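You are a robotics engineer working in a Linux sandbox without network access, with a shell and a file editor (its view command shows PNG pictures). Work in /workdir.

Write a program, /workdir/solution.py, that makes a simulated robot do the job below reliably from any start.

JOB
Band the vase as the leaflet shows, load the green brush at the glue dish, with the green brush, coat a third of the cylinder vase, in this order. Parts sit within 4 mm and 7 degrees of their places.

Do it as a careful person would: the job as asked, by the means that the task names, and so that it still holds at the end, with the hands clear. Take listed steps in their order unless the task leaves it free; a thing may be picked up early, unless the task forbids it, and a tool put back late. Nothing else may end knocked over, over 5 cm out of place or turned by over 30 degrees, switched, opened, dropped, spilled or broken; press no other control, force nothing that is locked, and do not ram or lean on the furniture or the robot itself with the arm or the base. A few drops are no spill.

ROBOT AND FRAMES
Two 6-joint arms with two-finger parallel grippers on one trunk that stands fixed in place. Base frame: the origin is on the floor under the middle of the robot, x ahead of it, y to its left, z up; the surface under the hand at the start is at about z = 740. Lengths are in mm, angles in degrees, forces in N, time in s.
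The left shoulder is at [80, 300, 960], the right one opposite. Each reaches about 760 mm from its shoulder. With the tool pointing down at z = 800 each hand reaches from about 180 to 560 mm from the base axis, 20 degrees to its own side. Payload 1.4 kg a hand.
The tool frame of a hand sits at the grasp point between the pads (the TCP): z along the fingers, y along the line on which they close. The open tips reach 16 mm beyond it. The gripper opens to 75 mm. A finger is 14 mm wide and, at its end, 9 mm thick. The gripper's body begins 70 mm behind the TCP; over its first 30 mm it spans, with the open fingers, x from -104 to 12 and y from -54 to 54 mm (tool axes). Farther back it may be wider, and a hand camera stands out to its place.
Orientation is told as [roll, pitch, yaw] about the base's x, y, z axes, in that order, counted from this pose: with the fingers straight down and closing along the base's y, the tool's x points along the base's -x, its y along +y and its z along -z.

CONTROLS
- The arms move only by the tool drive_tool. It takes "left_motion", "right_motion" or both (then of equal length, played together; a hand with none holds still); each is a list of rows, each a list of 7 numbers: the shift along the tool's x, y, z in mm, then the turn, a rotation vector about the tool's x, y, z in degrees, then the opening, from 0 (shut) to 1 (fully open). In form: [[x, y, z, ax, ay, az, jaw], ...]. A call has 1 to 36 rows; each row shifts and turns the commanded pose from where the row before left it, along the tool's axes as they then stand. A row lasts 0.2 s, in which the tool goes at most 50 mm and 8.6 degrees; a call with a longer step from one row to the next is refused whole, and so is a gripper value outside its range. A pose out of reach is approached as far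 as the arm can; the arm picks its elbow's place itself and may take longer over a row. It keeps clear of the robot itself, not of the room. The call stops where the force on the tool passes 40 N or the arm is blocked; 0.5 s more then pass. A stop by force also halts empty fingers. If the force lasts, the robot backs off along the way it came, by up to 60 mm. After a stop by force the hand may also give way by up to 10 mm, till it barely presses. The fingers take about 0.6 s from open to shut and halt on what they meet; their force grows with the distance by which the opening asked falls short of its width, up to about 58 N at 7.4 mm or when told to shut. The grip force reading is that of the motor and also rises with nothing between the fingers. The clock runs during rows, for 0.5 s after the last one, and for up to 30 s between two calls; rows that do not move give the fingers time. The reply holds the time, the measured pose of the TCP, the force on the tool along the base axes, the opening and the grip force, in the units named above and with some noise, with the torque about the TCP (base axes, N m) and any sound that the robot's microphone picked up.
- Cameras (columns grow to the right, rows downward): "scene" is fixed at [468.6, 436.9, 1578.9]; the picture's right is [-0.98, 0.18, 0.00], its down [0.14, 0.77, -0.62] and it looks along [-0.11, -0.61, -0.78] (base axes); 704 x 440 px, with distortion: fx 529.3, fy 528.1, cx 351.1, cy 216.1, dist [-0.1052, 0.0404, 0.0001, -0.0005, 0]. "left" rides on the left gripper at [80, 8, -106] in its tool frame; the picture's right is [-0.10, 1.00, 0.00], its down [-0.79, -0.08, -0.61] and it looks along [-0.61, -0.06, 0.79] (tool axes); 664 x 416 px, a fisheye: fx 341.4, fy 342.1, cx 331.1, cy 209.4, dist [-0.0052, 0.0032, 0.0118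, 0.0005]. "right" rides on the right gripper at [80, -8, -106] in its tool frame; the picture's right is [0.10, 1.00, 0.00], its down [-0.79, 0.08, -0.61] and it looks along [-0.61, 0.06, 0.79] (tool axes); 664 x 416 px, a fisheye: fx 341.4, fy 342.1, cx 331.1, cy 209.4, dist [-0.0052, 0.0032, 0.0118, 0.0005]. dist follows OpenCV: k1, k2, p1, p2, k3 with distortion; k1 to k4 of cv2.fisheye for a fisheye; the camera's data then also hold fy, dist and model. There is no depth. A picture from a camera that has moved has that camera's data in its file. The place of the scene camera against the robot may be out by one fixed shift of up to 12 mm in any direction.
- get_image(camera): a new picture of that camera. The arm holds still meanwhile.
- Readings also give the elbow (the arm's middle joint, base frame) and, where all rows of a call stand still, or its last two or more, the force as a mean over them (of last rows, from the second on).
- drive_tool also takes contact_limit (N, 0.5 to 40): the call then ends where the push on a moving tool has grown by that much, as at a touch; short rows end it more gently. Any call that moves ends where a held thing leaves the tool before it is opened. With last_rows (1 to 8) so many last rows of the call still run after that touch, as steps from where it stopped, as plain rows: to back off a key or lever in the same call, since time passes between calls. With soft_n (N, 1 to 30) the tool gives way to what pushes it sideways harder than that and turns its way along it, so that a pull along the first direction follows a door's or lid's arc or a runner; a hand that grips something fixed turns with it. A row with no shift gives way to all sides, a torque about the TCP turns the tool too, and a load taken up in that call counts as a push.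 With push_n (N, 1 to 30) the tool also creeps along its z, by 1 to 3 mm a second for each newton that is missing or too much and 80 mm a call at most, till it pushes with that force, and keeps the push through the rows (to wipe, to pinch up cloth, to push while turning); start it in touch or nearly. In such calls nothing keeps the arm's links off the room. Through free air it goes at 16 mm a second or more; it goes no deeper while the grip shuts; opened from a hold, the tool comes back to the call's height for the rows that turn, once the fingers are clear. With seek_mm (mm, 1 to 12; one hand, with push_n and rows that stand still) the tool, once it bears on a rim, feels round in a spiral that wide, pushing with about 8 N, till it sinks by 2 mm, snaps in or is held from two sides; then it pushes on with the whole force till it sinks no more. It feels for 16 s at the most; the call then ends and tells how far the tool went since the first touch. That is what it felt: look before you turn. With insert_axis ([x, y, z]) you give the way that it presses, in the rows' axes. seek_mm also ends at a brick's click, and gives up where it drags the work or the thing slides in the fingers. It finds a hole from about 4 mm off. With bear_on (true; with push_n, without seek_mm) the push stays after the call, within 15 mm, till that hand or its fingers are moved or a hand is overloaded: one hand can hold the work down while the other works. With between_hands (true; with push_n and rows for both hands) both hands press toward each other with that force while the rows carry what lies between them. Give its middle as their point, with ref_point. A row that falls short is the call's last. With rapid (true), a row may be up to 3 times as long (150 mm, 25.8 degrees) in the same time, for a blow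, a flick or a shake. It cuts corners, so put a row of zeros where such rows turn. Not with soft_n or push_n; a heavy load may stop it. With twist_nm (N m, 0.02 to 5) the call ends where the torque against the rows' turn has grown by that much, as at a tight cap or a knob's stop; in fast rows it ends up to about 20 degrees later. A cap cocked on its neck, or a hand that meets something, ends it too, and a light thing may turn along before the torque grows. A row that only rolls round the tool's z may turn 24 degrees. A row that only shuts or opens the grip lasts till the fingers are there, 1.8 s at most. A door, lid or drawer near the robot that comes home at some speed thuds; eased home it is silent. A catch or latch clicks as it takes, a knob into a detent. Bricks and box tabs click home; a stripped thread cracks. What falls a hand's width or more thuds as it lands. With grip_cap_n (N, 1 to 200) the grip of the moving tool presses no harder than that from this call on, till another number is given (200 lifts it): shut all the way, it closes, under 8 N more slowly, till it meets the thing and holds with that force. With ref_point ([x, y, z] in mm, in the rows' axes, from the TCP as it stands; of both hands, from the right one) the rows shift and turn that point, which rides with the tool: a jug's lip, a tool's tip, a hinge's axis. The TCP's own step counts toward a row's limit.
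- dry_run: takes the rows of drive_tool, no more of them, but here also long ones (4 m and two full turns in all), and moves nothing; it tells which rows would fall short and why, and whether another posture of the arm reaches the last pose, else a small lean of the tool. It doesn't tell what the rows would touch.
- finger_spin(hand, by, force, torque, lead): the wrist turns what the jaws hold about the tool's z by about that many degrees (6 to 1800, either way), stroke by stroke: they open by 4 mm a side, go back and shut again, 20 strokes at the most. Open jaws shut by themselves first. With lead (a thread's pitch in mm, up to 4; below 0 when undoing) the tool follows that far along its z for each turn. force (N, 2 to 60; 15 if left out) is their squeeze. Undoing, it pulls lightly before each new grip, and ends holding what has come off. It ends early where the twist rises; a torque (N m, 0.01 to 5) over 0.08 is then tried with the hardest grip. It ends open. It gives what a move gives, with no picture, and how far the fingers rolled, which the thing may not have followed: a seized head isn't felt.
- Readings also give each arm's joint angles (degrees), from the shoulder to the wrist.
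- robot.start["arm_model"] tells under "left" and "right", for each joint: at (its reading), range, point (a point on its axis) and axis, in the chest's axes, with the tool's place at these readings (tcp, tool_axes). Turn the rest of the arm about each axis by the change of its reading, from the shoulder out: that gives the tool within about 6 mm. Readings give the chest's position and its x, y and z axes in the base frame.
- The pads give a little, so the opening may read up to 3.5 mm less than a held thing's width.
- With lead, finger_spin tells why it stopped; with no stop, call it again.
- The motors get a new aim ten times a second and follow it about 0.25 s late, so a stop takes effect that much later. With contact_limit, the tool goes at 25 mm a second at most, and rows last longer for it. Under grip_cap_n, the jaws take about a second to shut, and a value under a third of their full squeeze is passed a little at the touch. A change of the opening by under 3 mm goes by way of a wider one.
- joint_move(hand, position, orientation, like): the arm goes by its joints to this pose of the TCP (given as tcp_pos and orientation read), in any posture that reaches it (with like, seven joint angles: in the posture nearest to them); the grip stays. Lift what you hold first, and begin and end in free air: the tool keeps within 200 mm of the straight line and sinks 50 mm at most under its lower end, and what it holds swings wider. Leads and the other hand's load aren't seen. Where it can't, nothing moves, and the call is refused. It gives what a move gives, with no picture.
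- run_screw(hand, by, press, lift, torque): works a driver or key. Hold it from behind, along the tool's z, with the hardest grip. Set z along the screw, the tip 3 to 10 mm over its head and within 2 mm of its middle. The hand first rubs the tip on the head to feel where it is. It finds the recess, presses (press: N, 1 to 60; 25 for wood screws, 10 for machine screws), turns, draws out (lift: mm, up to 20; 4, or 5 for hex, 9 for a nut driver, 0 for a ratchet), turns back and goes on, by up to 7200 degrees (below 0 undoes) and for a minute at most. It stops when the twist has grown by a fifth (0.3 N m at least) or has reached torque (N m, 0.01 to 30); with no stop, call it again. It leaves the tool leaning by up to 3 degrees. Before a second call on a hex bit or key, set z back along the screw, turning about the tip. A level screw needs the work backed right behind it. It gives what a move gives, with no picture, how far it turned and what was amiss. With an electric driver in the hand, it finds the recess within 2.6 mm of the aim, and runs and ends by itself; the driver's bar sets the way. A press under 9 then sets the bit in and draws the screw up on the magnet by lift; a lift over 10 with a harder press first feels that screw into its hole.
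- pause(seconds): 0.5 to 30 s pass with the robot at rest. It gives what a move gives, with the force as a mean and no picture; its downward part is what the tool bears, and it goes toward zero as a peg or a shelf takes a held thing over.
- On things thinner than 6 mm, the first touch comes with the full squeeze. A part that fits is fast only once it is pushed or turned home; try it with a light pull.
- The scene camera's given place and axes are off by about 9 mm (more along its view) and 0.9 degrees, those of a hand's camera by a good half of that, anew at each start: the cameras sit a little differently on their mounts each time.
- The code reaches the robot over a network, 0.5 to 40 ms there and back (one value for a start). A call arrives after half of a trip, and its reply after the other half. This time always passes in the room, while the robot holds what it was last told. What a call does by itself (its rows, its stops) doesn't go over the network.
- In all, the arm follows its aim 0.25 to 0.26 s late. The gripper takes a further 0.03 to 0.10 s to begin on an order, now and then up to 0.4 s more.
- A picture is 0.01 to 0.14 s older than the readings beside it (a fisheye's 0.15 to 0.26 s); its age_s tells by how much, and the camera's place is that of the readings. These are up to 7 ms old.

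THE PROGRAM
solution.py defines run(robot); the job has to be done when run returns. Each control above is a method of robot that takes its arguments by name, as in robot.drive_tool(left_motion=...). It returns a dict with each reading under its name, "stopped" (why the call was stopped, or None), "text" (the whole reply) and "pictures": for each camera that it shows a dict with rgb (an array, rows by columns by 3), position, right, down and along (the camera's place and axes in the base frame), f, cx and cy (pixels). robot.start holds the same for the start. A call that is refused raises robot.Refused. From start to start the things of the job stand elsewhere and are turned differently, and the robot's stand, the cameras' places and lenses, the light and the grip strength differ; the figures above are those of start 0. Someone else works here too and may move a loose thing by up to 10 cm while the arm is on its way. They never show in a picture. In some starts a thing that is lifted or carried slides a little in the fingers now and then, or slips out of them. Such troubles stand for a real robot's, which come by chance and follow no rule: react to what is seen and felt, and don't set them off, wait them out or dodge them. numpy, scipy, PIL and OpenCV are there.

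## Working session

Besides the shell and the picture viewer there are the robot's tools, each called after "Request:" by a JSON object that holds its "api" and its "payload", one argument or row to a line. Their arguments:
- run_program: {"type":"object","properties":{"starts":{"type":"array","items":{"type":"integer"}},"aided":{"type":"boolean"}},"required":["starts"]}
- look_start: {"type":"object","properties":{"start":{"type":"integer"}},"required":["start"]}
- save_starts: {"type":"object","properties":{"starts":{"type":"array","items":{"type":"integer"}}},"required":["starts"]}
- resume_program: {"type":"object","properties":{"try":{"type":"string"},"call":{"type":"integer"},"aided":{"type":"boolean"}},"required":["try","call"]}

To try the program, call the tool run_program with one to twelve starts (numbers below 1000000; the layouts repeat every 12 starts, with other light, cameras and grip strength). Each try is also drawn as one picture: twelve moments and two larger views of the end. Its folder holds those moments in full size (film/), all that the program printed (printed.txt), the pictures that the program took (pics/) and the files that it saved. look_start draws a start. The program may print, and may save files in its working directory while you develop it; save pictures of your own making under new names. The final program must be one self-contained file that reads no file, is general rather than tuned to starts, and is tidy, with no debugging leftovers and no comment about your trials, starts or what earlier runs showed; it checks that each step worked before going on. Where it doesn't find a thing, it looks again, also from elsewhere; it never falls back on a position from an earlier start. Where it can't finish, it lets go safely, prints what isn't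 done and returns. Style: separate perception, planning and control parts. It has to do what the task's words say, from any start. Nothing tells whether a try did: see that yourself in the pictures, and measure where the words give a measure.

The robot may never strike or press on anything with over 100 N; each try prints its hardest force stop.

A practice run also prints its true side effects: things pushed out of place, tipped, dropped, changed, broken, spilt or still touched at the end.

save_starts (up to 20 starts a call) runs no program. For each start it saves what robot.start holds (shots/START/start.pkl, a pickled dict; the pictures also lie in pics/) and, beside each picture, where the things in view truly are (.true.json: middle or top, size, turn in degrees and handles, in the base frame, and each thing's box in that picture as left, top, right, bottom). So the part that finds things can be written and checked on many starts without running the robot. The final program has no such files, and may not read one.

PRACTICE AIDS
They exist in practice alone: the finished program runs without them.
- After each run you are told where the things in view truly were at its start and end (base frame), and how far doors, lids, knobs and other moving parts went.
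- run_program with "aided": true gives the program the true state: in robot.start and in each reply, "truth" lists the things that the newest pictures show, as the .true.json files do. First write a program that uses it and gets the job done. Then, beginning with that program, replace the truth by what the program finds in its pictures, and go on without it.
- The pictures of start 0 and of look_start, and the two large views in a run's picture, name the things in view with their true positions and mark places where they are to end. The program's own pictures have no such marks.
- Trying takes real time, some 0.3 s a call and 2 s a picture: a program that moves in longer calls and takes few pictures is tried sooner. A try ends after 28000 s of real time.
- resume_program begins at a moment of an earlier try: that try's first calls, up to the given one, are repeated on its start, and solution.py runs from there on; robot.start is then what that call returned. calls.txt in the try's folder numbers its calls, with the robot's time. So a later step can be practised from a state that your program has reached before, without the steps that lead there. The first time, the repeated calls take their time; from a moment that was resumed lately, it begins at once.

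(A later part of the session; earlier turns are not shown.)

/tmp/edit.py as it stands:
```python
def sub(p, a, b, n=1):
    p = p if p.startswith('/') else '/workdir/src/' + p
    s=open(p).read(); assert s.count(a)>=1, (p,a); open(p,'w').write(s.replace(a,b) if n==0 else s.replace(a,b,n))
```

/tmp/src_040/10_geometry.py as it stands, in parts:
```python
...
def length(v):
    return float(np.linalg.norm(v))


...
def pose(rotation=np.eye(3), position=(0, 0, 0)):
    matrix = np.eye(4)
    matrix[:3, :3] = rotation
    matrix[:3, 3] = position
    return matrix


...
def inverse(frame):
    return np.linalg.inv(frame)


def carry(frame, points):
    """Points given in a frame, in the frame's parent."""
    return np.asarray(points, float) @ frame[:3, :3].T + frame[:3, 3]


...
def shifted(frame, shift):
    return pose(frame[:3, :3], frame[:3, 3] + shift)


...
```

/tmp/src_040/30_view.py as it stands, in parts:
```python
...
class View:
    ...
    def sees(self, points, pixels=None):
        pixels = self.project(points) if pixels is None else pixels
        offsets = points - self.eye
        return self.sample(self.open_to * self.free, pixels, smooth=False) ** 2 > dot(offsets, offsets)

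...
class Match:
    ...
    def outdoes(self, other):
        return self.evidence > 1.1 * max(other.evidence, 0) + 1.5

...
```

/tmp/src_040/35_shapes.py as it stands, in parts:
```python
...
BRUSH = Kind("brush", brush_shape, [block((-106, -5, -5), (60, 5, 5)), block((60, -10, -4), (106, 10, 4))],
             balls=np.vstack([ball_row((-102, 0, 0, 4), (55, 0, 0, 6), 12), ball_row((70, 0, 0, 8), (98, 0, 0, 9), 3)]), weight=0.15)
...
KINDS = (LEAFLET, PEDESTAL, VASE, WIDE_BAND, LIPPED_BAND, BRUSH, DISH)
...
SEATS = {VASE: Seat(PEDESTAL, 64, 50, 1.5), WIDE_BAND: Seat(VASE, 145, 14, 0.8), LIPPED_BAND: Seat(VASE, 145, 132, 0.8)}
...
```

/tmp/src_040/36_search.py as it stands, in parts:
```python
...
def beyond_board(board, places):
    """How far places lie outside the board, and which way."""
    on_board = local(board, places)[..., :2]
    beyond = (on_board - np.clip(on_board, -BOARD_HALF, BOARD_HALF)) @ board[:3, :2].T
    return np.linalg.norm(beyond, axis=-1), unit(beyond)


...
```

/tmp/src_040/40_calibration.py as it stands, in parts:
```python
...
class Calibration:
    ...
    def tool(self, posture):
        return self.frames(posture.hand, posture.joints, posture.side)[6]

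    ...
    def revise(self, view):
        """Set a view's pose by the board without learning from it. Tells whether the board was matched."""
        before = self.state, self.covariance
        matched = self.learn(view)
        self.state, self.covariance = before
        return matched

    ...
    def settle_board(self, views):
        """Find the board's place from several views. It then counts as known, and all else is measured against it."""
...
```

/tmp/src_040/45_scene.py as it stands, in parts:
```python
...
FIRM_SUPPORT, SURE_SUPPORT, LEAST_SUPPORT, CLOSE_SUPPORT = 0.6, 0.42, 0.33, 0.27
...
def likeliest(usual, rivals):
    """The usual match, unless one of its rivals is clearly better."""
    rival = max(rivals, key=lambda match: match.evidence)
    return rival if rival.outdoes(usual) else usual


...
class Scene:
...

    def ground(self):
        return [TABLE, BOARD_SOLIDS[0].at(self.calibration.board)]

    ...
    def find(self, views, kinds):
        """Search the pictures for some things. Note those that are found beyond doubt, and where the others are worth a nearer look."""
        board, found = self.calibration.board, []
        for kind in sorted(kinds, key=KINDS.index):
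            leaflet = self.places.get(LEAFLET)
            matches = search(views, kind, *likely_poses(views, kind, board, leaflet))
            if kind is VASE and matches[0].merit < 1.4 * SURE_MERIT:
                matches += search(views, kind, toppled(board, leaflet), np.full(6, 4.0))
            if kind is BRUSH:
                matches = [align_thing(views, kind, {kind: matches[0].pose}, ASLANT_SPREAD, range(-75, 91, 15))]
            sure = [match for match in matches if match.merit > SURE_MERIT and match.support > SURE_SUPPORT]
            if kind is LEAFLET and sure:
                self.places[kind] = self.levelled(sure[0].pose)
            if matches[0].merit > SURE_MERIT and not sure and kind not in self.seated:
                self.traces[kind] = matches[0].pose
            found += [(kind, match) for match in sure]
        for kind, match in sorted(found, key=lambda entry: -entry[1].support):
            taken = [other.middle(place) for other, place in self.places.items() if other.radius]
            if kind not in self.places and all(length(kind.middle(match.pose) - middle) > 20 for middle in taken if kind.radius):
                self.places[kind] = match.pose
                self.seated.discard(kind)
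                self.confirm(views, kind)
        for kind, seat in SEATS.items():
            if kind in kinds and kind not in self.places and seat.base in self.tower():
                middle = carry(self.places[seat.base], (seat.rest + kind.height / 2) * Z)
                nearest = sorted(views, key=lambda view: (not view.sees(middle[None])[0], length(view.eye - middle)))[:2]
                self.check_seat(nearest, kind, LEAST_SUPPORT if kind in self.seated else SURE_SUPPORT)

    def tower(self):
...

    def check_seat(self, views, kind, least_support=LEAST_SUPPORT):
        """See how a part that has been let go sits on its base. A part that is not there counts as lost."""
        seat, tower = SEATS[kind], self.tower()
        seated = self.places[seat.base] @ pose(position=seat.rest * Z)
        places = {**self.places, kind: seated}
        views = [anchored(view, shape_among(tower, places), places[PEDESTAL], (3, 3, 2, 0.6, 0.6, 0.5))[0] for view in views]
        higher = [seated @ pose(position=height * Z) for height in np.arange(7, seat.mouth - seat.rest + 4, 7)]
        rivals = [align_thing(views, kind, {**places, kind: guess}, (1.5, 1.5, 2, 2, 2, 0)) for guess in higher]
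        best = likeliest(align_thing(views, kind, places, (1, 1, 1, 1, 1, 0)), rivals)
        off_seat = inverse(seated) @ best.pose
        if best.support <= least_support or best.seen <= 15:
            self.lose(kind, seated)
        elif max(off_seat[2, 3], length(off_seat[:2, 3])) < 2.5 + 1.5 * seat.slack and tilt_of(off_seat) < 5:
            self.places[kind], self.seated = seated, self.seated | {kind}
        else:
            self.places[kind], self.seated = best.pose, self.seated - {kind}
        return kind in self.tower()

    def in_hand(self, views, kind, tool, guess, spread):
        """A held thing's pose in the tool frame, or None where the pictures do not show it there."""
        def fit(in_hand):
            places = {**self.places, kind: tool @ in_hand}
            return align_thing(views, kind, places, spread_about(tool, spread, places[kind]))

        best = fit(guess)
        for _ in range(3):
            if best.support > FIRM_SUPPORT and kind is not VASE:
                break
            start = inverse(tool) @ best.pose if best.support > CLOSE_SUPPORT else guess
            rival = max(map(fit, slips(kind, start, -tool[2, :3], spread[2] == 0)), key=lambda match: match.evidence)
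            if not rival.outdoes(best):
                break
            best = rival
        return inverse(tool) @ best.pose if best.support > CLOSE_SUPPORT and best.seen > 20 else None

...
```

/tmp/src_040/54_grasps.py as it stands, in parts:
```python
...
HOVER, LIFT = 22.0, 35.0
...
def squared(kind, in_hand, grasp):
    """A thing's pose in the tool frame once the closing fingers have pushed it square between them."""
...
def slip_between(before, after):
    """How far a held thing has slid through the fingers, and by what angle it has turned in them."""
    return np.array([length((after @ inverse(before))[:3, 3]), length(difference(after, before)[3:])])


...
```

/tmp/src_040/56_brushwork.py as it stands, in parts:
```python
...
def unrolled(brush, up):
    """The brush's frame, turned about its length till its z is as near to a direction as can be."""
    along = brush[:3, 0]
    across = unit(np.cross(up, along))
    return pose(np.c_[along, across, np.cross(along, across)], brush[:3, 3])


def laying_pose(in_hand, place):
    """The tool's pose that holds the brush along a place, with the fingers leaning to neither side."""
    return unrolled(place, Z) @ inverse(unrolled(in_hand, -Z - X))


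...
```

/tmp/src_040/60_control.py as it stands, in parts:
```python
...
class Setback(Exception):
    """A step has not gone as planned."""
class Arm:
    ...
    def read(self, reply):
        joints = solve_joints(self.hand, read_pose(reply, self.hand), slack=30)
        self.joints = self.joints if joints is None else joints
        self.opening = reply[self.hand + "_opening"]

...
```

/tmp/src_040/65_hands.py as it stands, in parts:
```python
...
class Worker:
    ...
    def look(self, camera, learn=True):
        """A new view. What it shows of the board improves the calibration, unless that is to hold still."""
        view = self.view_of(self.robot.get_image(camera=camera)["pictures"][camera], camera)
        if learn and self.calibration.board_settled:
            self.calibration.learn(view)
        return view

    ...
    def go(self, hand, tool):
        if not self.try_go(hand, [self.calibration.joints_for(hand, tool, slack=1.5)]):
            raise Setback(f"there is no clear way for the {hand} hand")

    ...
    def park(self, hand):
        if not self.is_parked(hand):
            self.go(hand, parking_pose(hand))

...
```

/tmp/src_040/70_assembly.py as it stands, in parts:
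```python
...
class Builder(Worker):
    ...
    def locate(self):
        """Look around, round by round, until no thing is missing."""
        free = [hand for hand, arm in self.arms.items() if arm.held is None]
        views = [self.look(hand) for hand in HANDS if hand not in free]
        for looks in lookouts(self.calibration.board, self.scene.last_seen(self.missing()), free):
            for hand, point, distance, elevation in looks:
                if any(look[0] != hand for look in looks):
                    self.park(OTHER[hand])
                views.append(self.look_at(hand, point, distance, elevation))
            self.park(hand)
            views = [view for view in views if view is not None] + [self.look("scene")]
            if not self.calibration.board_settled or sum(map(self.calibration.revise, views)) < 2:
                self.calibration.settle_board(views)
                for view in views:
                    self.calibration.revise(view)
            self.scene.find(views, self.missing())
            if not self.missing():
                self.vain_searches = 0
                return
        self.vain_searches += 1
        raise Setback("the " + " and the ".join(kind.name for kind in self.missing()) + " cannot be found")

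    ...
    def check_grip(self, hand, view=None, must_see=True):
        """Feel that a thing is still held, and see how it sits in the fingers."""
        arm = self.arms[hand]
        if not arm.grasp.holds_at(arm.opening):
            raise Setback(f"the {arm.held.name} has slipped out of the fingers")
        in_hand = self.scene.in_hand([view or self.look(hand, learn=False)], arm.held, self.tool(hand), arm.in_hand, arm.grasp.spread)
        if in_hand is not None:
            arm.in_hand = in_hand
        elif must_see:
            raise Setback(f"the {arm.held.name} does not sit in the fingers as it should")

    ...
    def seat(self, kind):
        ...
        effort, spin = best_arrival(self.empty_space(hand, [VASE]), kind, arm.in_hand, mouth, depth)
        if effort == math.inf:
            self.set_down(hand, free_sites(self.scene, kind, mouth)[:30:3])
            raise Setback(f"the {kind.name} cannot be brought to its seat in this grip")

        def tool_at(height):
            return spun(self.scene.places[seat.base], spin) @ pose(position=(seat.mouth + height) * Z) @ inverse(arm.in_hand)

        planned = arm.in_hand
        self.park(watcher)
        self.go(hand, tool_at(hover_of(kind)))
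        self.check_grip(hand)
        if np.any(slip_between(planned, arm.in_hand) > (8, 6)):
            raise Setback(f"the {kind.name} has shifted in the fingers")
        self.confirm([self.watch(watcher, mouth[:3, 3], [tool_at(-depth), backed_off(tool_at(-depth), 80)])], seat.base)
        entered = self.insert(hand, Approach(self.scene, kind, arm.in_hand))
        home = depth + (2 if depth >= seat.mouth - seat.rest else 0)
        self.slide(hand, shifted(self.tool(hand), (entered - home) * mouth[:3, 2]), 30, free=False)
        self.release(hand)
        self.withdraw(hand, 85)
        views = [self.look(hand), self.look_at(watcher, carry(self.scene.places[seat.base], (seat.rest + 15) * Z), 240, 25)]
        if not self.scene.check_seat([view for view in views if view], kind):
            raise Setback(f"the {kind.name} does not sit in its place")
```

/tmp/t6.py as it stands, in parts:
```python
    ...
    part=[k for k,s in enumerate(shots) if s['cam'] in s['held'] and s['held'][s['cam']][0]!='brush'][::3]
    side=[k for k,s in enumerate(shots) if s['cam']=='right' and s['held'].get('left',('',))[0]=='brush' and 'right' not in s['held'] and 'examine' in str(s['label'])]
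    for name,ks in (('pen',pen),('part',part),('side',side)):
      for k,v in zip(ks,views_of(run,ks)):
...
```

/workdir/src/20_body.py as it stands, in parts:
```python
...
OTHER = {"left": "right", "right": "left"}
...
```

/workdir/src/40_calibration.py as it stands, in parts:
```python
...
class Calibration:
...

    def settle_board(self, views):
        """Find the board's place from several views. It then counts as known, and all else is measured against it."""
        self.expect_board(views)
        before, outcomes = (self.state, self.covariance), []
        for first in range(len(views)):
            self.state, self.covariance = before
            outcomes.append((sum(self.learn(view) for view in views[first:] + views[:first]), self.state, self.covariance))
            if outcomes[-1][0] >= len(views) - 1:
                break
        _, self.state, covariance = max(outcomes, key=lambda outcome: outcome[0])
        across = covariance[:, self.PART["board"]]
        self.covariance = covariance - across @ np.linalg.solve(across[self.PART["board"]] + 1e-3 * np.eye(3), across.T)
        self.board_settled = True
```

```bash
cd /workdir; sed -i "s/ and 'examine' in str(s\['label'\])\]/ and abs(s['held']['left'][1][2,0])>0.9 and shots[k-1]['cam']=='left' and k+1<len(shots) and shots[k+1]['cam']=='left' and 'left' in shots[k+1]['held']]/; s/(('pen',pen),('part',part),('side',side))/(('side',side),)/" /tmp/t6.py; (OMP_NUM_THREADS=1 python /tmp/t6.py 0 > /tmp/o0 2>&1 & OMP_NUM_THREADS=1 python /tmp/t6.py 1 > /tmp/o1 2>&1; wait); cat /tmp/o0 /tmp/o1; cat exp/debug.py
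```

```text
side 56 
 mean [ 1.    1.    1.    1.    0.14  0.13  0.05 -0.09  0.03  0.2 ] 
 sd   [0.   0.   0.   0.   0.59 0.9  0.89 0.57 0.09 1.75] 
 max  [ 1.    1.    1.    1.    2.29  4.32  4.88  4.1   0.3  12.85]
side 55 
 mean [ 1.    1.    1.    1.    0.04  0.02  0.14 -0.    0.02 -0.  ] 
 sd   [0.   0.   0.   0.   0.38 0.3  0.39 0.07 0.1  0.11] 
 max  [1.   1.   1.   1.   2.2  1.68 2.14 0.41 0.61 0.57]


# ---------------------------------------------------------------- debugging harness
import pickle, copyreg, os, time, functools, traceback
np.set_printoptions(precision=2, suppress=True, linewidth=220)
RESUME = None; PEEK = False; STOP_AFTER = None
class _P(pickle.Pickler):
    def persistent_id(s, o):
        if isinstance(o, Kind): return 'K' + o.name
        if isinstance(o, Logged): return 'robot'
        if isinstance(o, type) and o.__module__ == Job.__module__: return 'C' + o.__name__
def dump(o, f):
    with open(f, 'wb') as h: _P(h).dump(o)
class Logged:
    def __init__(s, robot): s.robot = robot; s.start = robot.start; s.Refused = robot.Refused; s.count = 0; s.t = 0; s.truth = {}; s.last = robot.start; s.pics = 0
    def __getattr__(s, name):
        def call(**kw):
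            r = getattr(s.robot, name)(**kw); s.count += 1; s.t = r.get('time_s', s.t); s.last = r
            for t in r.get('truth') or []: s.truth[t['name']] = t
            if r.get('stopped'): log('STOP', r['stopped'])
            if 'out of reach' in r.get('text', ''): log('SHORT', ' | '.join(l for l in r['text'].splitlines() if not l.startswith(('left_', 'right_', 'chest'))))
            if name == 'drive_tool' and any(w in r.get('text', '') for w in ('thud', 'sound', 'click')): log('SOUND', [l for l in r['text'].splitlines() if 'thud' in l or 'sound' in l])
            return r
        return call
import json; MOVES = open('moves.jsonl', 'w')
R = None; DEPTH = [0]; SHOTS = []; LOG = open('log.txt', 'w')
def brief(v):
    if isinstance(v, Kind): return v.name
    if isinstance(v, Stroke): return f'S{v.azimuth}/{v.grazing}/{v.slope}'
    if isinstance(v, Match): return f'M({brief(v.pose)} s{v.support:.2f} n{v.seen})'
    if isinstance(v, View): return f'V{getattr(v, "n", "")}'
    if isinstance(v, np.ndarray) and v.shape == (4, 4): return f'<{v[0,3]:.1f},{v[1,3]:.1f},{v[2,3]:.1f} t{min(tilt_of(v), 180 - tilt_of(v)):.1f} y{heading(v[:3,0]):.0f}>'
    if isinstance(v, np.ndarray): return str(v) if v.size <= 8 else f'arr{v.shape}'
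    if isinstance(v, float): return f'{v:.2f}'
    if isinstance(v, (list, tuple)): return '(' + ' '.join(map(brief, v[:8])) + ')'
    if isinstance(v, dict): return '{' + ' '.join(f'{brief(k)}:{brief(x)}' for k, x in v.items()) + '}'
    if isinstance(v, (str, int, bool, type(None), np.bool_)): return str(v)
    if isinstance(v, Grasp): return f'Grasp({v.hand} tilt{180 - tilt_of(v.in_hand):.0f} {v.in_hand[:3,3]} off{v.stand_off:.0f} open{v.opening:.0f})'
    return type(v).__name__
def log(*a): print(f'{R.count:4d} {R.t:6.1f} ' + ' ' * DEPTH[0] + ' '.join(map(brief, a)), file=LOG, flush=True)
def trace(owner, name, enter=False, after=None, args=True):
    f = getattr(owner, name) if not isinstance(owner, dict) else owner[name]
    @functools.wraps(f)
    def g(*a, **k):
        shown = [x for x in a if not isinstance(x, (Worker, Scene, Approach, Space))] if args else []
        if enter: log('>', name, *shown)
        DEPTH[0] += 1; t = time.process_time()
        try: r = f(*a, **k)
        finally: DEPTH[0] -= 1
        t = time.process_time() - t
        if not enter or r is not None: log(name, *([] if enter else shown), '=', r, *(after(*a) if after else []), *([f'cpu{t:.1f}'] if t > 1 and not enter else []))
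        return r
    owner.__setitem__(name, g) if isinstance(owner, dict) else setattr(owner, name, g)
def truth_of(*names):
    return [f"{k.split()[0][:4]}:{t['centre']}t{t['tilt']}" for k, t in R.truth.items() if any(n in k for n in names)]
_look = Worker.look
def look(self, camera, learn=True):
    v = _look(self, camera, learn); v.n = len(SHOTS)
    SHOTS.append(dict(n=R.count, cam=camera, pose=v.pose, postures={h: vars(a.posture) for h, a in self.arms.items()}, tools={h: self.tool(h) for h in HANDS}, truth=R.last.get('truth'), label='',
                      places={k.name: p for k, p in self.scene.places.items()}, held={h: (a.held.name, a.in_hand) for h, a in self.arms.items() if a.held}, board=self.calibration.board))
    log('look', camera, v, *(truth_of(*[a.held.name.split()[0] if a.held is not VASE else 'cylinder' for a in self.arms.values() if a.held], 'cylinder', 'pedestal') if R.truth and not learn else []))
    return v
Worker.look = look
_learn = Calibration.learn
def learn(self, view):
    ok = _learn(self, view)
    if not ok: log('  (board not matched)')
    return ok
Calibration.learn = learn
def install():
    for n in ('locate', 'take', 'seat', 'set_down', 'recover', 'line_up', 'watch', 'withdraw', 'release', 'begin', 'close_on', 'hand_over', 'check_load', 'pass_to_helper', 'examine', 'dip', 'brush_stripe', 'put_brush_back', 'inspect', 'insert', 'back_out', 'take_brush', 'move', 'pick_up_brush', 'lay_brush', 'put_away') + tuple(globals().get('MORE', ())):
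        if hasattr(Job, n): trace(Job, n, enter=True)
    for n in ('go', 'slide'): trace(Worker, n, after=lambda s, h, T, *a: ['err', difference(s.tool(h), np.reshape(T, (-1, 4, 4))[-1]), 'q', s.arms[h].joints.round()])
    trace(Worker, 'nudge'); trace(Worker, 'lower'); trace(Arm, 'grip', after=lambda s, *a: [s.opening])
    trace(Scene, 'find', after=lambda s, *a: [s.places]); trace(Scene, 'check_seat', after=lambda s, v, k, *a: [s.places.get(k)]); trace(Scene, 'in_hand'); trace(Scene, 'offered'); trace(Approach, 'measure')
    trace(Calibration, 'settle_board', after=lambda s, *a: [s.board]); trace(Scene, 'confirm', after=lambda s, v, k, *a: [s.places.get(k)]); trace(Calibration, 'find_mount', after=lambda s, *a: [s.mount_support], args=False)
    g = globals()
    for n in ('search', 'plan_grasp', 'find_board', 'plan_handover', 'plan_dip', 'bristle_tint', 'plan_sweep', 'plan_showing', 'plan_laying', 'cross_grasps', 'slip_between') + tuple(g.get('MORE_FUNCTIONS', ())):
        if n != 'best_arrival': trace(g, n, args=False)
    _press = Painter.press_at
    def press_at(self, stroke, height, way):
        r = _press(self, stroke, height, way); p = local(self.scene.places[VASE], self.tip(self.tool('left'))[:3, 3])
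        log('PRESS', stroke.azimuth, stroke.grazing, stroke.slope, height, 'sunk', VASE.radius - length(p[:2]), 'z', p[2], 'az', heading(self.tip(self.tool('left'))[:3, 3] - self.scene.places[VASE][:3, 3]) % 360)
        if PEEK:
            self.look('left', learn=False); b, v = (next(t for k, t in R.truth.items() if n in k) for n in ('green', 'cylinder'))
            along = self.tip(self.tool('left'))[:3, 0]; tip = np.array(b['centre']) + 106 * (direction(b['yaw']) * length(along[:2]) + along[2] * Z) - v['centre']
            log('TRUE', f"az {heading(tip) % 360:.0f} r {length(tip[:2]):.1f} z {tip[2] + 72.5:.0f} vase yaw {v['yaw']} tilt {v['tilt']} own az {(heading(tip) - v['yaw']) % 360:.0f} graze {wrap(b['yaw'] - heading(tip)):.0f}")
        return r
    Painter.press_at = press_at
    trace(Coat, 'reckon', after=lambda s, *a: [vars(s)]); trace(Coat, 'refill', after=lambda s, *a: [vars(s)])
    _tint = g['bristle_tint']
    def tint(view, brush):
        log('RAW', view.sample(view.rgb, view.project(carry(brush, box_points(range(86, 102), range(-5, 6), [0])))).mean(0) * view.white, view.white); return _tint(view, brush)
    g['bristle_tint'] = tint
    _follow = Arm.follow
    def follow(self, path, speed=210.0, free=True):
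        b, x = self.bias, self.extra_friction; turning = self.timed(path, speed)[1][-1]; _follow(self, path, speed, free)
        print(json.dumps(dict(n=R.count, hand=self.hand, speed=speed, free=free, held=self.held and self.held.name, **{k: np.round(v, 3).tolist() for k, v in dict(start=path[0], goal=path[-1], got=self.joints, side=self.side, turning=turning, bias=b, extra=x, command=self.command).items()})), file=MOVES, flush=True)
    Arm.follow = follow
    _align_thing = align_thing
    def at(views, kind, *a, **k):
        m = _align_thing(views, kind, *a, **k); log('.', views, kind, m); return m
    g['align_thing'] = at
    _steps = Job.steps
    def steps(self):
        save(self); dump(self, f'state_{R.count}.pkl'); log('== state saved')
        if STOP_AFTER and STOP_AFTER(self): raise RuntimeError('stop')
        yield from _steps(self)
    Job.steps = steps
def save(job): pickle.dump((SHOTS, [], job.calibration.__dict__), open('shots.pkl', 'wb'))
def load_job(path):
    class U(pickle.Unpickler):
        def persistent_load(s, p): return R if p == 'robot' else globals()[p[1:]] if p[0] == 'C' else next(k for k in KINDS if k.name == p[1:])
    return U(open(path, 'rb')).load()
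def upgrade(job):
    if not hasattr(job.scene, 'seated'):
        job.scene.seated = {k for k in SEATS}
        for k, seat in SEATS.items(): job.scene.places[k] = job.scene.places[seat.base] @ pose(position=seat.rest * Z)
    if 'sweeps' not in vars(getattr(job, 'coat', job)): job.coat = Coat()
    for k, v in dict(coat=Coat(), brush_home=None, showing=None, examined_opening=None, dip_height=3.0, regrips=0, setbacks=0, vain_searches=0, inspected=False).items(): vars(job).setdefault(k, v)
    vars(job.coat).setdefault('spent', None); vars(job.coat).setdefault('dipped', False)
    for a in job.arms.values():
        vars(a).setdefault('goal', a.joints); vars(a).setdefault('shunned', [])
        g = a.grasp
        if g is not None and 'widths' not in vars(g):
            g.for_painting = g.hand == 'left' and g.opening == 40
            g.widths = (3.5, 11.0) if g.for_painting else (6.0, 14.0) if a.held is BRUSH else (g.width - 3.5, g.width + 3.5)
            if g.for_painting: g.spread = END_ON_SPREAD
_print = print
def run(robot):
    global R, print
    R = Logged(robot); install()
    def print(*a, **k):
        if 'file' not in k: log('PRINT', *a)
        _print(*a, **k)
    job = None
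    try:
        if RESUME:
            job = load_job(RESUME); upgrade(job); R.count = int(RESUME.split('_')[-1][:-4])
        else:
            job = Job(R); job.begin()
        job.work()
    except Exception:
        log(traceback.format_exc()); _print(traceback.format_exc()[-700:])
    finally:
        if job: save(job); log('END', job.scene.places); _print('sim time', R.t, 'calls', R.count, 'pics', len(SHOTS), 'cpu', round(time.process_time()))
```

```bash
cd /workdir; grep -n "def beyond_board" -A14 src/*.py; python - <<'EOF'
exec(open('/workdir/tools/edit.py').read())
sub('45_scene.py', '''    def in_hand(self, views, kind, tool, guess, spread):
        """A held thing's pose in the tool frame, or None where the pictures do not show it there."""
''', '''    def in_hand(self, views, kind, tool, guess, spread, wary=False):
        """A held thing's pose in the tool frame, or None where the pictures do not show it there.

        To be wary is to believe in a slip only if it is plainly seen, or if the guess does not fit at all."""
''')
sub('45_scene.py', '''            if not rival.outdoes(best):
                break
            best = rival
''', '''            if not rival.outdoes(best) or wary and rival.support < FIRM_SUPPORT and best.support > LEAST_SUPPORT:
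                break
            best = rival
''')
sub('70_assembly.py', '''        in_hand = self.scene.in_hand([view or self.look(hand, learn=False)], arm.held, self.tool(hand), arm.in_hand, arm.grasp.spread)
''', '''        crosswise = arm.held is BRUSH and not arm.grasp.for_painting
        guess = squared(BRUSH, arm.in_hand, arm.grasp) if crosswise else arm.in_hand
        in_hand = self.scene.in_hand([view or self.look(hand, learn=False)], arm.held, self.tool(hand), guess, arm.grasp.spread, crosswise)
''')
sub('80_coating.py', '''        self.park(OTHER[hand])
        self.go(hand, laying_pose(arm.in_hand, shifted(brush, LIFT * Z)))
        self.check_grip(hand, self.look(hand), must_see=False)
''', '''        planned = arm.in_hand
        self.park(OTHER[hand])
        self.go(hand, laying_pose(planned, shifted(brush, LIFT * Z)))
        self.check_grip(hand, self.look(hand), must_see=False)
        if np.any(slip_between(unrolled(planned, -Z - X), unrolled(arm.in_hand, -Z - X)) > (12, 10)):
            raise Setback("the brush has shifted in the fingers")
''')
sub('45_scene.py', '''        for kind, seat in SEATS.items():
            if kind in kinds and kind not in self.places and seat.base in self.tower():
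                middle = carry(self.places[seat.base], (seat.rest + kind.height / 2) * Z)
                nearest = sorted(views, key=lambda view: (not view.sees(middle[None])[0], length(view.eye - middle)))[:2]
                self.check_seat(nearest, kind, LEAST_SUPPORT if kind in self.seated else SURE_SUPPORT)
''', '''        self.find_on_pedestal(views, [kind for kind in SEATS if kind in kinds and kind not in self.places])

    def find_on_pedestal(self, views, parts):
        """Look for some parts on their seats. Those that sat there before are expected there, and hide each other."""
        expected = [kind for kind in parts if kind in self.seated]
        for kind in expected:
            if SEATS[kind].base in self.tower():
                self.places[kind] = self.seat_place(kind)
        for kind in parts:
            if SEATS[kind].base in self.tower():
                middle = kind.middle(self.seat_place(kind))
                nearest = sorted(views, key=lambda view: (not view.sees(middle[None])[0], length(view.eye - middle)))[:2]
                self.check_seat(nearest, kind, LEAST_SUPPORT if kind in expected else SURE_SUPPORT, may_stand_proud=kind not in expected)
            else:
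                self.places.pop(kind, None)

    def seat_place(self, kind):
        return self.places[SEATS[kind].base] @ pose(position=SEATS[kind].rest * Z)
''')
sub('45_scene.py', '''    def check_seat(self, views, kind, least_support=LEAST_SUPPORT):
        """See how a part that has been let go sits on its base. A part that is not there counts as lost."""
        seat, tower = SEATS[kind], self.tower()
        seated = self.places[seat.base] @ pose(position=seat.rest * Z)
''', '''    def check_seat(self, views, kind, least_support=LEAST_SUPPORT, may_stand_proud=True):
        """See how a part that has been let go sits on its base. A part that is not there counts as lost."""
        seat, tower, seated = SEATS[kind], self.tower(), self.seat_place(kind)
''')
sub('45_scene.py', '''        higher = [seated @ pose(position=height * Z) for height in np.arange(7, seat.mouth - seat.rest + 4, 7)]
''', '''        higher = [seated @ pose(position=height * Z) for height in np.arange(7, seat.mouth - seat.rest + 4, 7) if may_stand_proud]
''')
sub('45_scene.py', '''    rival = max(rivals, key=lambda match: match.evidence)
    return''', '''    rival = max(rivals, key=lambda match: match.evidence, default=usual)
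    return''')
sub('45_scene.py', '''    def ground(self):
''', '''    def settle_board(self, views):
        """Find the board afresh. If it has been pushed along, so has all that stands on it."""
        before = self.calibration.board
        self.calibration.settle_board(views)
        for places, kind in itertools.product((self.places, self.traces), KINDS):
            if kind in places and beyond_board(before, places[kind][None, :3, 3])[0][0] <= 0:
                places[kind] = self.calibration.board @ inverse(before) @ places[kind]
        for view in views:
            self.calibration.revise(view)

    def ground(self):
''')
sub('70_assembly.py', '''                self.calibration.settle_board(views)
                for view in views:
                    self.calibration.revise(view)
''', '''                self.scene.settle_board(views)
''')
EOF
tools/lg.sh 040_start97 0 2000 200 | grep -n "PRINT" 
```

```text
src/36_search.py:47:def beyond_board(board, places):
src/36_search.py-48-    """How far places lie outside the board, and which way."""
src/36_search.py-49-    on_board = local(board, places)[..., :2]
src/36_search.py-50-    beyond = (on_board - np.clip(on_board, -BOARD_HALF, BOARD_HALF)) @ board[:3, :2].T
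src/36_search.py-51-    return np.linalg.norm(beyond, axis=-1), unit(beyond)
src/36_search.py-52-
src/36_search.py-53-
src/36_search.py-54-def on_ground(board, places):
src/36_search.py-55-    return np.c_[places[:, :2], np.where(beyond_board(board, places)[0] > 0, TABLE_Z, BOARD_Z)]
src/36_search.py-56-
src/36_search.py-57-
src/36_search.py-58-def standing(board, places, radius):
src/36_search.py-59-    """Poses of a round thing that stands at these places: on the board, on the table, or aslant on the board's edge."""
src/36_search.py-60-    gap, outward = beyond_board(board, places)
src/36_search.py-61-    slope = np.arcsin((BOARD_Z - TABLE_Z) / (radius + gap)) * ((gap > 0) & (gap < radius))
96:  47  121.2 PRINT Setback in 'seat the wide band': the wide band is not where it was.
118:  60  158.9 PRINT Setback in 'seat the wide band': the wide band is not where it was.
140:  72  194.0 PRINT Setback in 'seat the wide band': the wide band is not where it was.
373: 205  473.2 PRINT Setback in 'see how the brush sits in the fingers': the left arm stopped: stopped in row 15 (left hand): the held thing left the tool; the commanded pose is now the measured one.
419: 233  530.6 PRINT Setback in 'take the brush': the brush had to be laid down to be taken in another way.
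469: 263  604.6 PRINT Setback in 'see how the brush sits in the fingers': the left arm stopped: stopped in row 17 (left hand): the held thing left the tool; the commanded pose is now the measured one.
516: 291  662.4 PRINT Setback in 'take the brush': the brush had to be laid down to be taken in another way.
1108: 599 1391.1 PRINT Setback in 'coat a third of the vase': the left arm stopped: stopped in row 12 (left hand): the held thing left the tool; the commanded pose is now the measured one.
1154: 627 1444.9 PRINT Setback in 'take the brush': the brush had to be laid down to be taken in another way.
1394: 755 1744.2 PRINT The vase is banded and coated, and the brush is back.
1395: 755 1744.2 PRINT By the glue that has left the bristles, about 42% of the vase is coated.
```

```bash
cd /workdir; ALL=1 tools/lg.sh 040_start97 0 110 210 | grep -v "^ *[0-9]* *[0-9.]* *\(go\|slide\|nudge\|grip\)" | sed -n 1,140p; cat src/36_search.py
```

```text
   0    0.0 > begin
   0    0.0  find_mount = None {left:0.81 right:0.00}
   0    0.0  find_mount = None {left:0.81 right:0.94}
   3    5.6  look scene V0
   3    5.6  find_board = <392.0,-56.0,748.0 t0.0 y-135> cpu1.1
   3    5.6 > locate
   5    9.6  look right V1
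   7   12.0  look right V2
  10   17.9  look left V3
  12   20.9  look left V4
  14   24.6  look scene V5
  14   24.6   find_board = <408.0,-60.0,748.0 t0.0 y-132> cpu1.2
  14   24.6  settle_board Calibration (V1 V2 V3 V4 V5) = None <414.9,-49.3,748.0 t0.0 y-135> cpu1.9
  14   24.6   search = (M(<569.9,-145.4,741.4 t0.6 y-135> s0.55 n613) M(<569.9,-145.4,741.3 t0.6 y-135> s0.55 n612) M(<570.4,-146.8,740.0 t0.4 y-136> s0.54 n611) M(<476.5,-240.3,740.0 t0.7 y-134> s0.43 n549)) c
  14   24.6   search = (M(<457.5,-73.3,748.7 t0.4 y0> s0.64 n750) M(<457.5,-73.3,748.7 t0.4 y0> s0.64 n750) M(<457.5,-73.3,748.7 t0.4 y-0> s0.64 n750) M(<457.4,-73.3,748.7 t0.5 y0> s0.64 n750)) cpu5.1
  14   24.6   search = (M(<584.0,-47.5,745.4 t13.3 y-0> s0.22 n287) M(<695.6,169.2,744.5 t1.6 y-0> s0.19 n411) M(<415.2,-233.1,751.4 t9.2 y0> s0.19 n439) M(<298.3,-31.3,752.1 t3.0 y-0> s0.18 n425)) cpu4.5
  14   24.6   search = (M(<582.9,-44.3,757.5 t43.2 y-41> s0.59 n253) M(<472.7,-264.2,748.0 t31.3 y-8> s0.22 n479) M(<479.5,-266.1,747.4 t19.8 y13> s0.19 n533) M(<412.1,-228.7,757.8 t30.5 y-16> s0.18 n451)) cpu2
  14   24.6   search = (M(<244.2,-147.4,749.4 t0.7 y-0> s0.61 n320) M(<411.5,-228.9,743.7 t11.9 y1> s0.31 n498) M(<406.9,-222.8,745.5 t21.3 y2> s0.29 n495) M(<415.8,-239.9,738.9 t3.7 y0> s0.20 n500)) cpu4.1
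  14   24.6   search = (M(<411.1,-230.8,744.4 t12.5 y1> s0.45 n509) M(<411.0,-230.7,744.5 t12.6 y0> s0.45 n509) M(<243.6,-145.0,749.9 t5.1 y-0> s0.37 n320) M(<419.5,-228.5,743.0 t11.0 y1> s0.26 n518)) cpu3.6
  14   24.6   search = (M(<366.5,15.6,772.9 t1.0 y-135> s0.77 n512) M(<366.5,15.6,772.9 t1.1 y-135> s0.77 n512) M(<366.5,15.6,772.9 t1.2 y-135> s0.77 n512) M(<386.3,35.5,771.9 t12.3 y-135> s0.36 n516)) cpu5.9
  14   24.6   . (V1 V2 V3 V4 V5) brush M(<366.5,15.6,772.9 t1.3 y-135> s0.77 n512)
  14   24.6   search = (M(<715.8,134.0,739.7 t0.5 y20> s0.76 n256) M(<714.7,137.0,739.7 t0.5 y20> s0.56 n252) M(<717.5,129.2,739.6 t0.3 y20> s0.51 n261) M(<507.9,-155.2,738.5 t0.4 y135> s0.37 n289)) cpu3.2
  14   24.6   confirm (V1 V2 V3 V4 V5) brush = True <366.5,15.6,772.9 t1.5 y-135>
  14   24.6   confirm (V1 V2 V3 V4 V5) glue dish = True <715.8,134.0,739.7 t0.6 y20>
  14   24.6   confirm (V1 V2 V3 V4 V5) pedestal = True <457.6,-73.3,748.7 t0.3 y0>
  14   24.6   confirm (V1 V2 V3 V4 V5) wide band = True <244.4,-147.4,749.2 t0.2 y-0>
  14   24.6   confirm (V1 V2 V3 V4 V5) vase = True <582.9,-44.3,757.5 t43.1 y-41>
  14   24.6   confirm (V1 V2 V3 V4 V5) lipped band = True <411.0,-230.7,744.4 t12.6 y1>
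  14   24.6  find (V1 V2 V3 V4 V5) (leaflet pedestal vase wide band lipped band brush glue dish) = None {leaflet:<569.9,-145.4,740.0 t0.0 y-135> brush:<366.5,15.6,772.9 t1.5 y-135> glue dish:<715.8,134.0,739.7 
  14   24.6 > put_away
  14   24.6 > seat vase
  14   24.6  plan_grasp = Grasp(right tilt70 [58.14  0.   28.89] off123 open75) cpu4.3
  14   24.6  > take vase Grasp(right tilt70 [58.14  0.   28.89] off123 open75)
  14   24.6   > close_on vase Grasp(right tilt70 [58.14  0.   28.89] off123 open75) function
  17   59.1      (board not matched)
  17   59.1    look right V6
  17   59.1    confirm (V6) vase False = True <580.6,-37.3,759.9 t43.4 y-41>
  19   61.6      (board not matched)
  19   61.6    look right V7
  19   61.6    confirm (V7) vase False = True <582.7,-34.8,760.7 t43.2 y-41>
  23   68.4   look right V8
  23   68.4    . (V8) vase M(<586.9,-34.6,801.3 t43.3 y-40> s0.50 n55)
  23   68.4    . (V8) vase M(<581.9,-29.4,793.6 t43.1 y-40> s0.38 n51)
  23   68.4    . (V8) vase M(<591.6,-39.2,807.9 t42.9 y-40> s0.69 n52)
  23   68.4    . (V8) vase M(<579.7,-27.0,789.7 t42.9 y-40> s0.42 n45)
  23   68.4    . (V8) vase M(<587.8,-28.2,787.0 t43.2 y-39> s0.41 n61)
  23   68.4    . (V8) vase M(<576.2,-23.6,784.7 t43.0 y-40> s0.51 n34)
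  23   68.4    . (V8) vase M(<592.6,-29.1,777.2 t42.8 y-40> s0.33 n70)
  23   68.4    . (V8) vase M(<572.8,-19.9,779.2 t43.0 y-40> s0.59 n33)
  23   68.4    . (V8) vase M(<590.6,-26.4,771.6 t42.3 y-40> s0.31 n70)
  23   68.4    . (V8) vase M(<568.5,-15.5,772.7 t43.2 y-40> s0.38 n40)
  23   68.4    . (V8) vase M(<585.6,-22.1,766.8 t43.1 y-40> s0.37 n56)
  23   68.4    . (V8) vase M(<567.4,-12.2,766.1 t41.6 y-40> s0.40 n38)
  23   68.4    . (V8) vase M(<603.3,-30.9,753.5 t36.2 y-42> s0.22 n72)
  23   68.4    . (V8) vase M(<561.3,-6.3,756.8 t41.5 y-40> s0.38 n37)
  23   68.4    . (V8) vase M(<593.6,-22.9,747.0 t43.4 y-43> s0.20 n57)
  23   68.4    . (V8) vase M(<602.6,-36.9,795.5 t31.3 y-42> s0.24 n49)
  23   68.4    . (V8) vase M(<587.1,-34.7,801.2 t43.1 y-40> s0.49 n54)
  23   68.4    . (V8) vase M(<580.6,-33.2,806.9 t55.3 y-40> s0.35 n74)
  23   68.4    . (V8) vase M(<580.3,-33.2,807.4 t55.7 y-40> s0.35 n74)
  23   68.4    . (V8) vase M(<586.9,-34.6,801.3 t43.3 y-40> s0.50 n55)
  23   68.4    . (V8) vase M(<595.5,-43.5,814.5 t43.1 y-40> s0.47 n50)
  23   68.4    . (V8) vase M(<583.0,-30.5,795.1 t43.0 y-40> s0.34 n57)
  23   68.4    . (V8) vase M(<593.5,-34.1,795.8 t43.3 y-39> s0.50 n65)
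  23   68.4    . (V8) vase M(<580.6,-28.0,791.4 t43.1 y-40> s0.41 n48)
  23   68.4    . (V8) vase M(<597.6,-35.6,790.2 t44.4 y-40> s0.45 n70)
  23   68.4    . (V8) vase M(<576.2,-23.6,784.7 t43.0 y-40> s0.51 n34)
  23   68.4    . (V8) vase M(<592.4,-29.3,778.4 t43.4 y-40> s0.33 n73)
  23   68.4    . (V8) vase M(<572.9,-20.0,779.5 t43.0 y-40> s0.55 n34)
  23   68.4    . (V8) vase M(<597.7,-30.6,768.4 t38.9 y-41> s0.23 n81)
  23   68.4    . (V8) vase M(<569.7,-16.3,773.8 t42.7 y-40> s0.44 n39)
  23   68.4    . (V8) vase M(<599.8,-30.4,761.3 t39.3 y-42> s0.20 n80)
  23   68.4    . (V8) vase M(<566.8,-11.6,766.8 t42.2 y-40> s0.38 n37)
  23   68.4    . (V8) vase M(<607.1,-33.5,753.6 t37.1 y-43> s0.19 n80)
  23   68.4    . (V8) vase M(<603.3,-41.2,804.2 t32.6 y-42> s0.38 n47)
  23   68.4    . (V8) vase M(<591.7,-39.2,807.9 t42.7 y-40> s0.69 n52)
  23   68.4    . (V8) vase M(<591.5,-39.2,807.9 t43.0 y-40> s0.69 n52)
  23   68.4    . (V8) vase M(<579.9,-40.5,818.6 t58.0 y-40> s0.39 n68)
  23   68.4   in_hand (V8) vase <611.2,-63.4,850.2 t33.5 y143> <58.6,0.0,28.3 t70.0 y-133> (2.50 1.00 2.50 1.50 4.00 1.50) = <46.7,-0.2,24.1 t69.9 y-133> cpu2.0
  23   68.4   slip_between = [12.62  0.25]
  25   75.3  look right V9
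  25   75.3   . (V9) vase M(<459.3,-73.8,858.2 t0.2 y40> s0.49 n53)
  25   75.3   . (V9) vase M(<456.7,-76.9,846.3 t7.7 y39> s0.28 n64)
  25   75.3   . (V9) vase M(<464.0,-68.0,866.1 t1.6 y39> s0.51 n59)
  25   75.3   . (V9) vase M(<458.3,-74.9,843.0 t5.7 y39> s0.25 n65)
  25   75.3   . (V9) vase M(<460.4,-71.6,833.0 t2.7 y39> s0.28 n51)
  25   75.3   . (V9) vase M(<457.7,-75.6,827.1 t1.7 y40> s0.23 n36)
  25   75.3   . (V9) vase M(<458.3,-73.5,819.3 t0.8 y40> s0.33 n32)
  25   75.3   . (V9) vase M(<457.3,-75.6,809.6 t1.5 y40> s0.25 n39)
  25   75.3   . (V9) vase M(<458.7,-74.2,801.8 t0.4 y40> s0.23 n39)
  25   75.3   . (V9) vase M(<468.2,-62.3,863.6 t18.8 y38> s0.19 n43)
  25   75.3   . (V9) vase M(<459.5,-73.4,858.3 t0.5 y40> s0.50 n52)
  25   75.3   . (V9) vase M(<456.1,-77.5,854.9 t8.1 y40> s0.29 n64)
  25   75.3   . (V9) vase M(<447.9,-88.8,862.4 t21.5 y39> s0.24 n74)
  25   75.3  in_hand (V9) vase <455.9,-79.6,910.3 t69.7 y-122> <46.7,-0.2,24.1 t69.9 y-133> (2.50 1.00 2.50 1.50 4.00 1.50) = <46.5,-0.6,24.4 t69.9 y-134>
  25   75.3  slip_between = [0.29 0.55]
  25   75.3  > watch left [457.93 -73.43 812.72] (<454.8,-79.5,850.8 t69.8 y-123> <417.7,-144.7,878.4 t69.8 y-123>)
  27   79.7   look left V10
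  27   79.7  watch = V10
  27   79.7  confirm (V10) pedestal False = True <457.7,-74.3,749.3 t1.0 y0>
  27   79.7  > insert right
  27   79.7   > line_up right [0. 0. 0.]
  28   79.7    look left V11
  29   79.7    look right V12
  29   79.7     . (V11) vase M(<456.0,-78.6,855.8 t1.6 y40> s0.78 n66)
  29   79.7     . (V11) pedestal M(<456.4,-73.4,748.8 t1.0 y0> s0.50 n127)
  29   79.7     . (V12) vase M(<463.8,-68.1,857.1 t1.8 y40> s0.52 n60)
  29   79.7     . (V12) pedestal M(<457.7,-74.3,749.3 t1.0 y0> s0.00 n0)
  29   79.7    measure {left:V11 right:V12} <455.8,-79.6,910.2 t69.7 y-122> 4.00 = ([  0.19   6.35 -42.95] [ 0.56  0.22 -0.  ])
  31   83.0    look left V13
  32   83.0    look right V14
  32   83.0     . (V13) vase M(<458.6,-71.5,824.6 t0.8 y40> s0.62 n83)
  32   83.0     . (V13) pedestal M(<456.6,-73.3,748.9 t0.9 y0> s0.48 n127)
  32   83.0     . (V14) vase M(<461.3,-66.7,828.1 t1.0 y40> s0.52 n51)
  32   83.0     . (V14) pedestal M(<457.1,-74.0,752.6 t1.1 y0> s0.59 n30)
  32   83.0    measure {left:V13 right:V14} <458.5,-72.4,879.9 t70.3 y-122> 2.00 = ([ -1.28  -2.37 -12.03] [-1.15 -0.29 -0.01])
  34   86.8    look left V15
  35   86.8    look right V16
  35   86.8     . (V15) vase M(<461.5,-72.0,826.0 t1.4 y39> s0.62 n82)
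  35   86.8     . (V15) pedestal M(<456.7,-73.4,749.1 t1.1 y0> s0.47 n127)
  35   86.8     . (V16) vase M(<464.6,-67.9,829.5 t0.8 y39> s0.53 n51)
  35   86.8     . (V16) pedestal M(<456.2,-74.7,753.9 t0.9 y0> s0.62 n30)
  35   86.8    measure {left:V15 right:V16} <461.3,-73.4,881.4 t70.7 y-121> 2.00 = ([ -4.84  -0.76 -12.56] [-1.16  0.34  0.08])
  35   86.8   line_up = ([464.56 -67.9  829.48] 12.56)
  36   90.6   lower right [464.56 -67.9  829.48] 24.56 = 21.67
  36   90.6  insert = 9.11
  37   92.2  > release right
  38   93.3  > withdraw right 85
  40   96.1    (board not matched)
  40   96.1  look right V17
  42   98.2  look left V18
  42   98.2   . (V17 V18) vase M(<454.8,-71.3,802.7 t0.7 y0> s0.40 n160)
  42   98.2   . (V17 V18) vase M(<457.7,-74.1,809.4 t2.9 y0> s0.36 n196)
  42   98.2   . (V17 V18) vase M(<457.1,-73.5,799.9 t2.2 y0> s0.37 n126)
  42   98.2  check_seat (V17 V18) vase = True <457.4,-73.5,799.3 t1.0 y0>
  42   98.2 > put_away
  42   98.2 > seat wide band
  44  106.7  plan_grasp = Grasp(left tilt45 [ 9.44  0.   13.44] off60 open75) cpu6.7
  44  106.7  > take wide band Grasp(left tilt45 [ 9.44  0.   13.44] off60 open75)
  44  106.7   > close_on wide band Grasp(left tilt45 [ 9.44  0.   13.44] off60 open75) function
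# ======================================================================================
# Perception: searching for things
# ======================================================================================

AREA_LOW, AREA_HIGH = np.array([100.0, -560.0]), np.array([900.0, 560.0])


def level_grid(low, high, spacing, z):
    """Points on a level, by rows of y and columns of x."""
    xs, ys = np.meshgrid(np.arange(low[0], high[0], spacing), np.arange(low[1], high[1], spacing))
    return np.stack([xs, ys, np.full(xs.shape, z)], axis=-1)


def find_board(views):
    """Roughly the board's pose, with its y away from the robot."""
    spacing = 4.0
    grid = level_grid(AREA_LOW, AREA_HIGH, spacing, BOARD_Z)
    evidence = np.zeros(grid.shape[:2], np.float32)
    for view in views:
        pixels = view.project(grid)
        light, blue, green = np.moveaxis(view.sample(view.colour, pixels), -1, 0)
        felt = (blue > 0.16 * light) & (light > 0.22) & (np.abs(green) < 0.1 * light)
        evidence += (felt - 0.6 * (light > 0.7) * ~felt) * view.sees(grid, pixels)
    offsets = level_grid((-232, -232), (233, 233), spacing, 0)
    best, board = -np.inf, None
    for yaw in np.arange(-180, 0, 1.5):
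        inside = np.clip((BOARD_HALF - np.abs(local(flat_pose(0, 0, 0, yaw), offsets)[..., :2])).min(-1) / spacing, 0, 1)
        scores = cv2.filter2D(np.clip(evidence, -1, 1), -1, (inside / inside.sum()).astype(np.float32), borderType=cv2.BORDER_CONSTANT)
        if scores.max() > best:
            best, board = scores.max(), flat_pose(*grid.reshape(-1, 3)[scores.argmax()], yaw)
    return board


USUAL_EYE = np.array([220.0, 0.0, 300.0])


def frames_of(rotations, positions):
    frames = np.zeros(np.shape(positions)[:-1] + (4, 4)) + np.eye(4)
    frames[..., :3, :3], frames[..., :3, 3] = rotations, positions
    return frames


def turns(vectors):
    return Rotation.from_rotvec(vectors, degrees=True).as_matrix()


def beyond_board(board, places):
    """How far places lie outside the board, and which way."""
    on_board = local(board, places)[..., :2]
    beyond = (on_board - np.clip(on_board, -BOARD_HALF, BOARD_HALF)) @ board[:3, :2].T
    return np.linalg.norm(beyond, axis=-1), unit(beyond)


def on_ground(board, places):
    return np.c_[places[:, :2], np.where(beyond_board(board, places)[0] > 0, TABLE_Z, BOARD_Z)]


def standing(board, places, radius):
    """Poses of a round thing that stands at these places: on the board, on the table, or aslant on the board's edge."""
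    gap, outward = beyond_board(board, places)
    slope = np.arcsin((BOARD_Z - TABLE_Z) / (radius + gap)) * ((gap > 0) & (gap < radius))
    height = np.where(gap > 0, TABLE_Z + radius * np.sin(slope), BOARD_Z)
    return frames_of(turns(np.cross(Z, outward) * slope[:, None] / RAD), np.c_[places[:, :2], height])


def lying(places, yaws):
    """Level poses at all these places with all these headings."""
    return frames_of(turns(np.outer(yaws, Z)), np.repeat(places[:, None], len(yaws), axis=1)).reshape(-1, 4, 4)


def toppled(board, leaflet):
    """Poses of the vase lying flat or leaning on the leaflet."""
    ground = on_ground(board, level_grid(AREA_LOW, AREA_HIGH, 10.0, TABLE_Z).reshape(-1, 3))
    poses = [lying(ground, np.arange(0, 360, 15)) @ pose(turn(90 * Y), (-VASE.height / 2, 0, VASE.radius))]
    if leaflet is not None:
        bases = lying(ground[np.abs(local(leaflet, ground)[:, 1] + 50) < 75], heading(leaflet[:3, 1]) + np.arange(-60, 61, 12))
        for tilt in range(20, 76, 7):
            leaning = bases @ pose(turn(tilt * Y), VASE.radius * math.sin(tilt * RAD) * Z)
            rim = local(leaflet @ LEAFLET_SHEET, (leaning @ (0, 0, VASE.height, 1))[:, :3])
            poses.append(leaning[(np.abs(rim[:, 2] - 18) < 16) & (np.abs(rim[:, 0]) < LEAFLET_HALF_WIDTH + 20)])
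    return np.concatenate(poses)


def most_coloured(views, places, colour, count):
    """The places that show most of a colour, in the views that see them."""
    total, seen = np.zeros(len(places)), np.zeros(len(places))
    for view in views:
        pixels = view.project(places)
        visible = view.sees(places, pixels)
        total += visible * colour(*view.sample(view.colour, pixels).T)
        seen += visible
    return places[np.argsort(-total / (seen + 0.7))[:count]]


def rough_scores(views, kind, frames, count, reach):
    """For many poses of a thing, how much better than chance some of its outline points find an edge within reach."""
    outline = kind.shape(USUAL_EYE)
    outline = outline.only(np.linspace(0, len(outline.points) - 1, min(count, len(outline.points))).astype(int))
    scores = np.zeros(len(frames))
    for view, first in itertools.product(views, range(0, len(frames), 4000)):
        batch = frames[first:first + 4000]
        rotations, origins = batch[:, :3, :3], batch[:, :3, 3]
        if kind.radius:
            axes = rotations[:, :, 2]
            across = unit(np.cross(axes, view.eye - origins))
            rotations = np.stack([np.cross(across, axes), across, axes], axis=-1)
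        points, tangents, outward = (part @ np.swapaxes(rotations, 1, 2) for part in (outline.points, outline.tangents, outline.outward))
        points = points + origins[:, None]
        pixels = view.project(points)
        visible = view.sees(points, pixels)
        along = unit(view.project((points + tangents)[visible]) - pixels[visible])
        facing = np.sign(dot(np.cross(tangents[visible], points[visible] - view.eye), outward[visible]))
        normals = along[:, ::-1] * [1, -1] * facing[:, None]
        which = np.nonzero(visible)
        strength = np.max([view.edge_strength(pixels[visible] + offset * normals, normals, outline.change[which[1]].astype(np.float32))
                           for offset in np.arange(-reach, reach + 1, 2)], axis=0)
        sureness = strength ** 2 / (strength ** 2 + outline.contrast[which[1]] ** 2)
        scores[first:first + 4000] += np.bincount(which[0], sureness - CHANCE_SUPPORT, len(batch))
    return scores


def search(views, kind, frames, spread, count=4):
    """Matches of a thing near the few of these poses that the pictures bear out best, the best first."""
    frames = frames[np.argsort(-rough_scores(views, kind, frames, 16, 2))[:300]]
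    steps = np.random.default_rng(0).normal(0, np.multiply(spread, 0.6), (6, len(frames), 6)).reshape(-1, 6)
    frames = np.tile(frames, (6, 1, 1))
    frames = frames_of(turns(steps[:, 3:]) @ frames[:, :3, :3], frames[:, :3, 3] + steps[:, :3])
    frames = frames[np.argsort(-rough_scores(views, kind, frames, 64, 1))]
    matches = []
    while len(frames) and len(matches) < count:
        matches.append(align(views, kind.shape, frames[0], spread, 150))
        long_axis = 2 if kind.radius else 0
        alike = (np.linalg.norm(frames[:, :3, 3] - frames[0, :3, 3], axis=1) < 14) & (frames[:, :3, long_axis] @ frames[0, :3, long_axis] > 0.9)
        frames = frames[~alike]
    return sorted(matches, key=lambda match: -match.merit)


def likely_poses(views, kind, board, leaflet):
    """Poses in which a thing may rest, and how far its true pose may be from the nearest of them."""
    places = level_grid(AREA_LOW, AREA_HIGH, 5.0, TABLE_Z).reshape(-1, 3)
    if leaflet is not None:
        places = places[np.any(np.abs(local(leaflet, places)[:, :2] - (0, 95)) > (LEAFLET_HALF_WIDTH, 95), axis=1)]
    if kind is LEAFLET:
        places = carry(board, level_grid((-160, 105), (160, 235), 6.0, TABLE_Z - BOARD_Z).reshape(-1, 3))
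        return lying(places, heading(board[:3, 0]) + np.arange(-15, 16, 2)), (4, 4, 1, 0.3, 0.3, 1.2)
    if kind is DISH:
        places = on_ground(board, places) + GLUE_LEVEL * Z
        places = most_coloured(views, places, lambda light, blue, green: light * (abs(blue - 0.085 * light) < 0.045 * light), 900)
        return lying(places - GLUE_LEVEL * Z, np.arange(0, 180, 7.5)), (3, 3, 1, 0.3, 0.3, 4)
    if kind is BRUSH:
        places = np.vstack([places + (dx, dx, z) for dx in (0, 2.5) for z in (6, 14, 22, 31)])
        places = most_coloured(views, places, lambda light, blue, green: np.minimum(green, 0.06), 400)
        return lying(places, np.arange(0, 360, 4)), (4, 4, 4, 5, 5, 2.5)
    slant = 200 / (kind.radius + kind.height)
    return standing(board, places, kind.radius), (3, 3, 2, slant, slant, 0)
```

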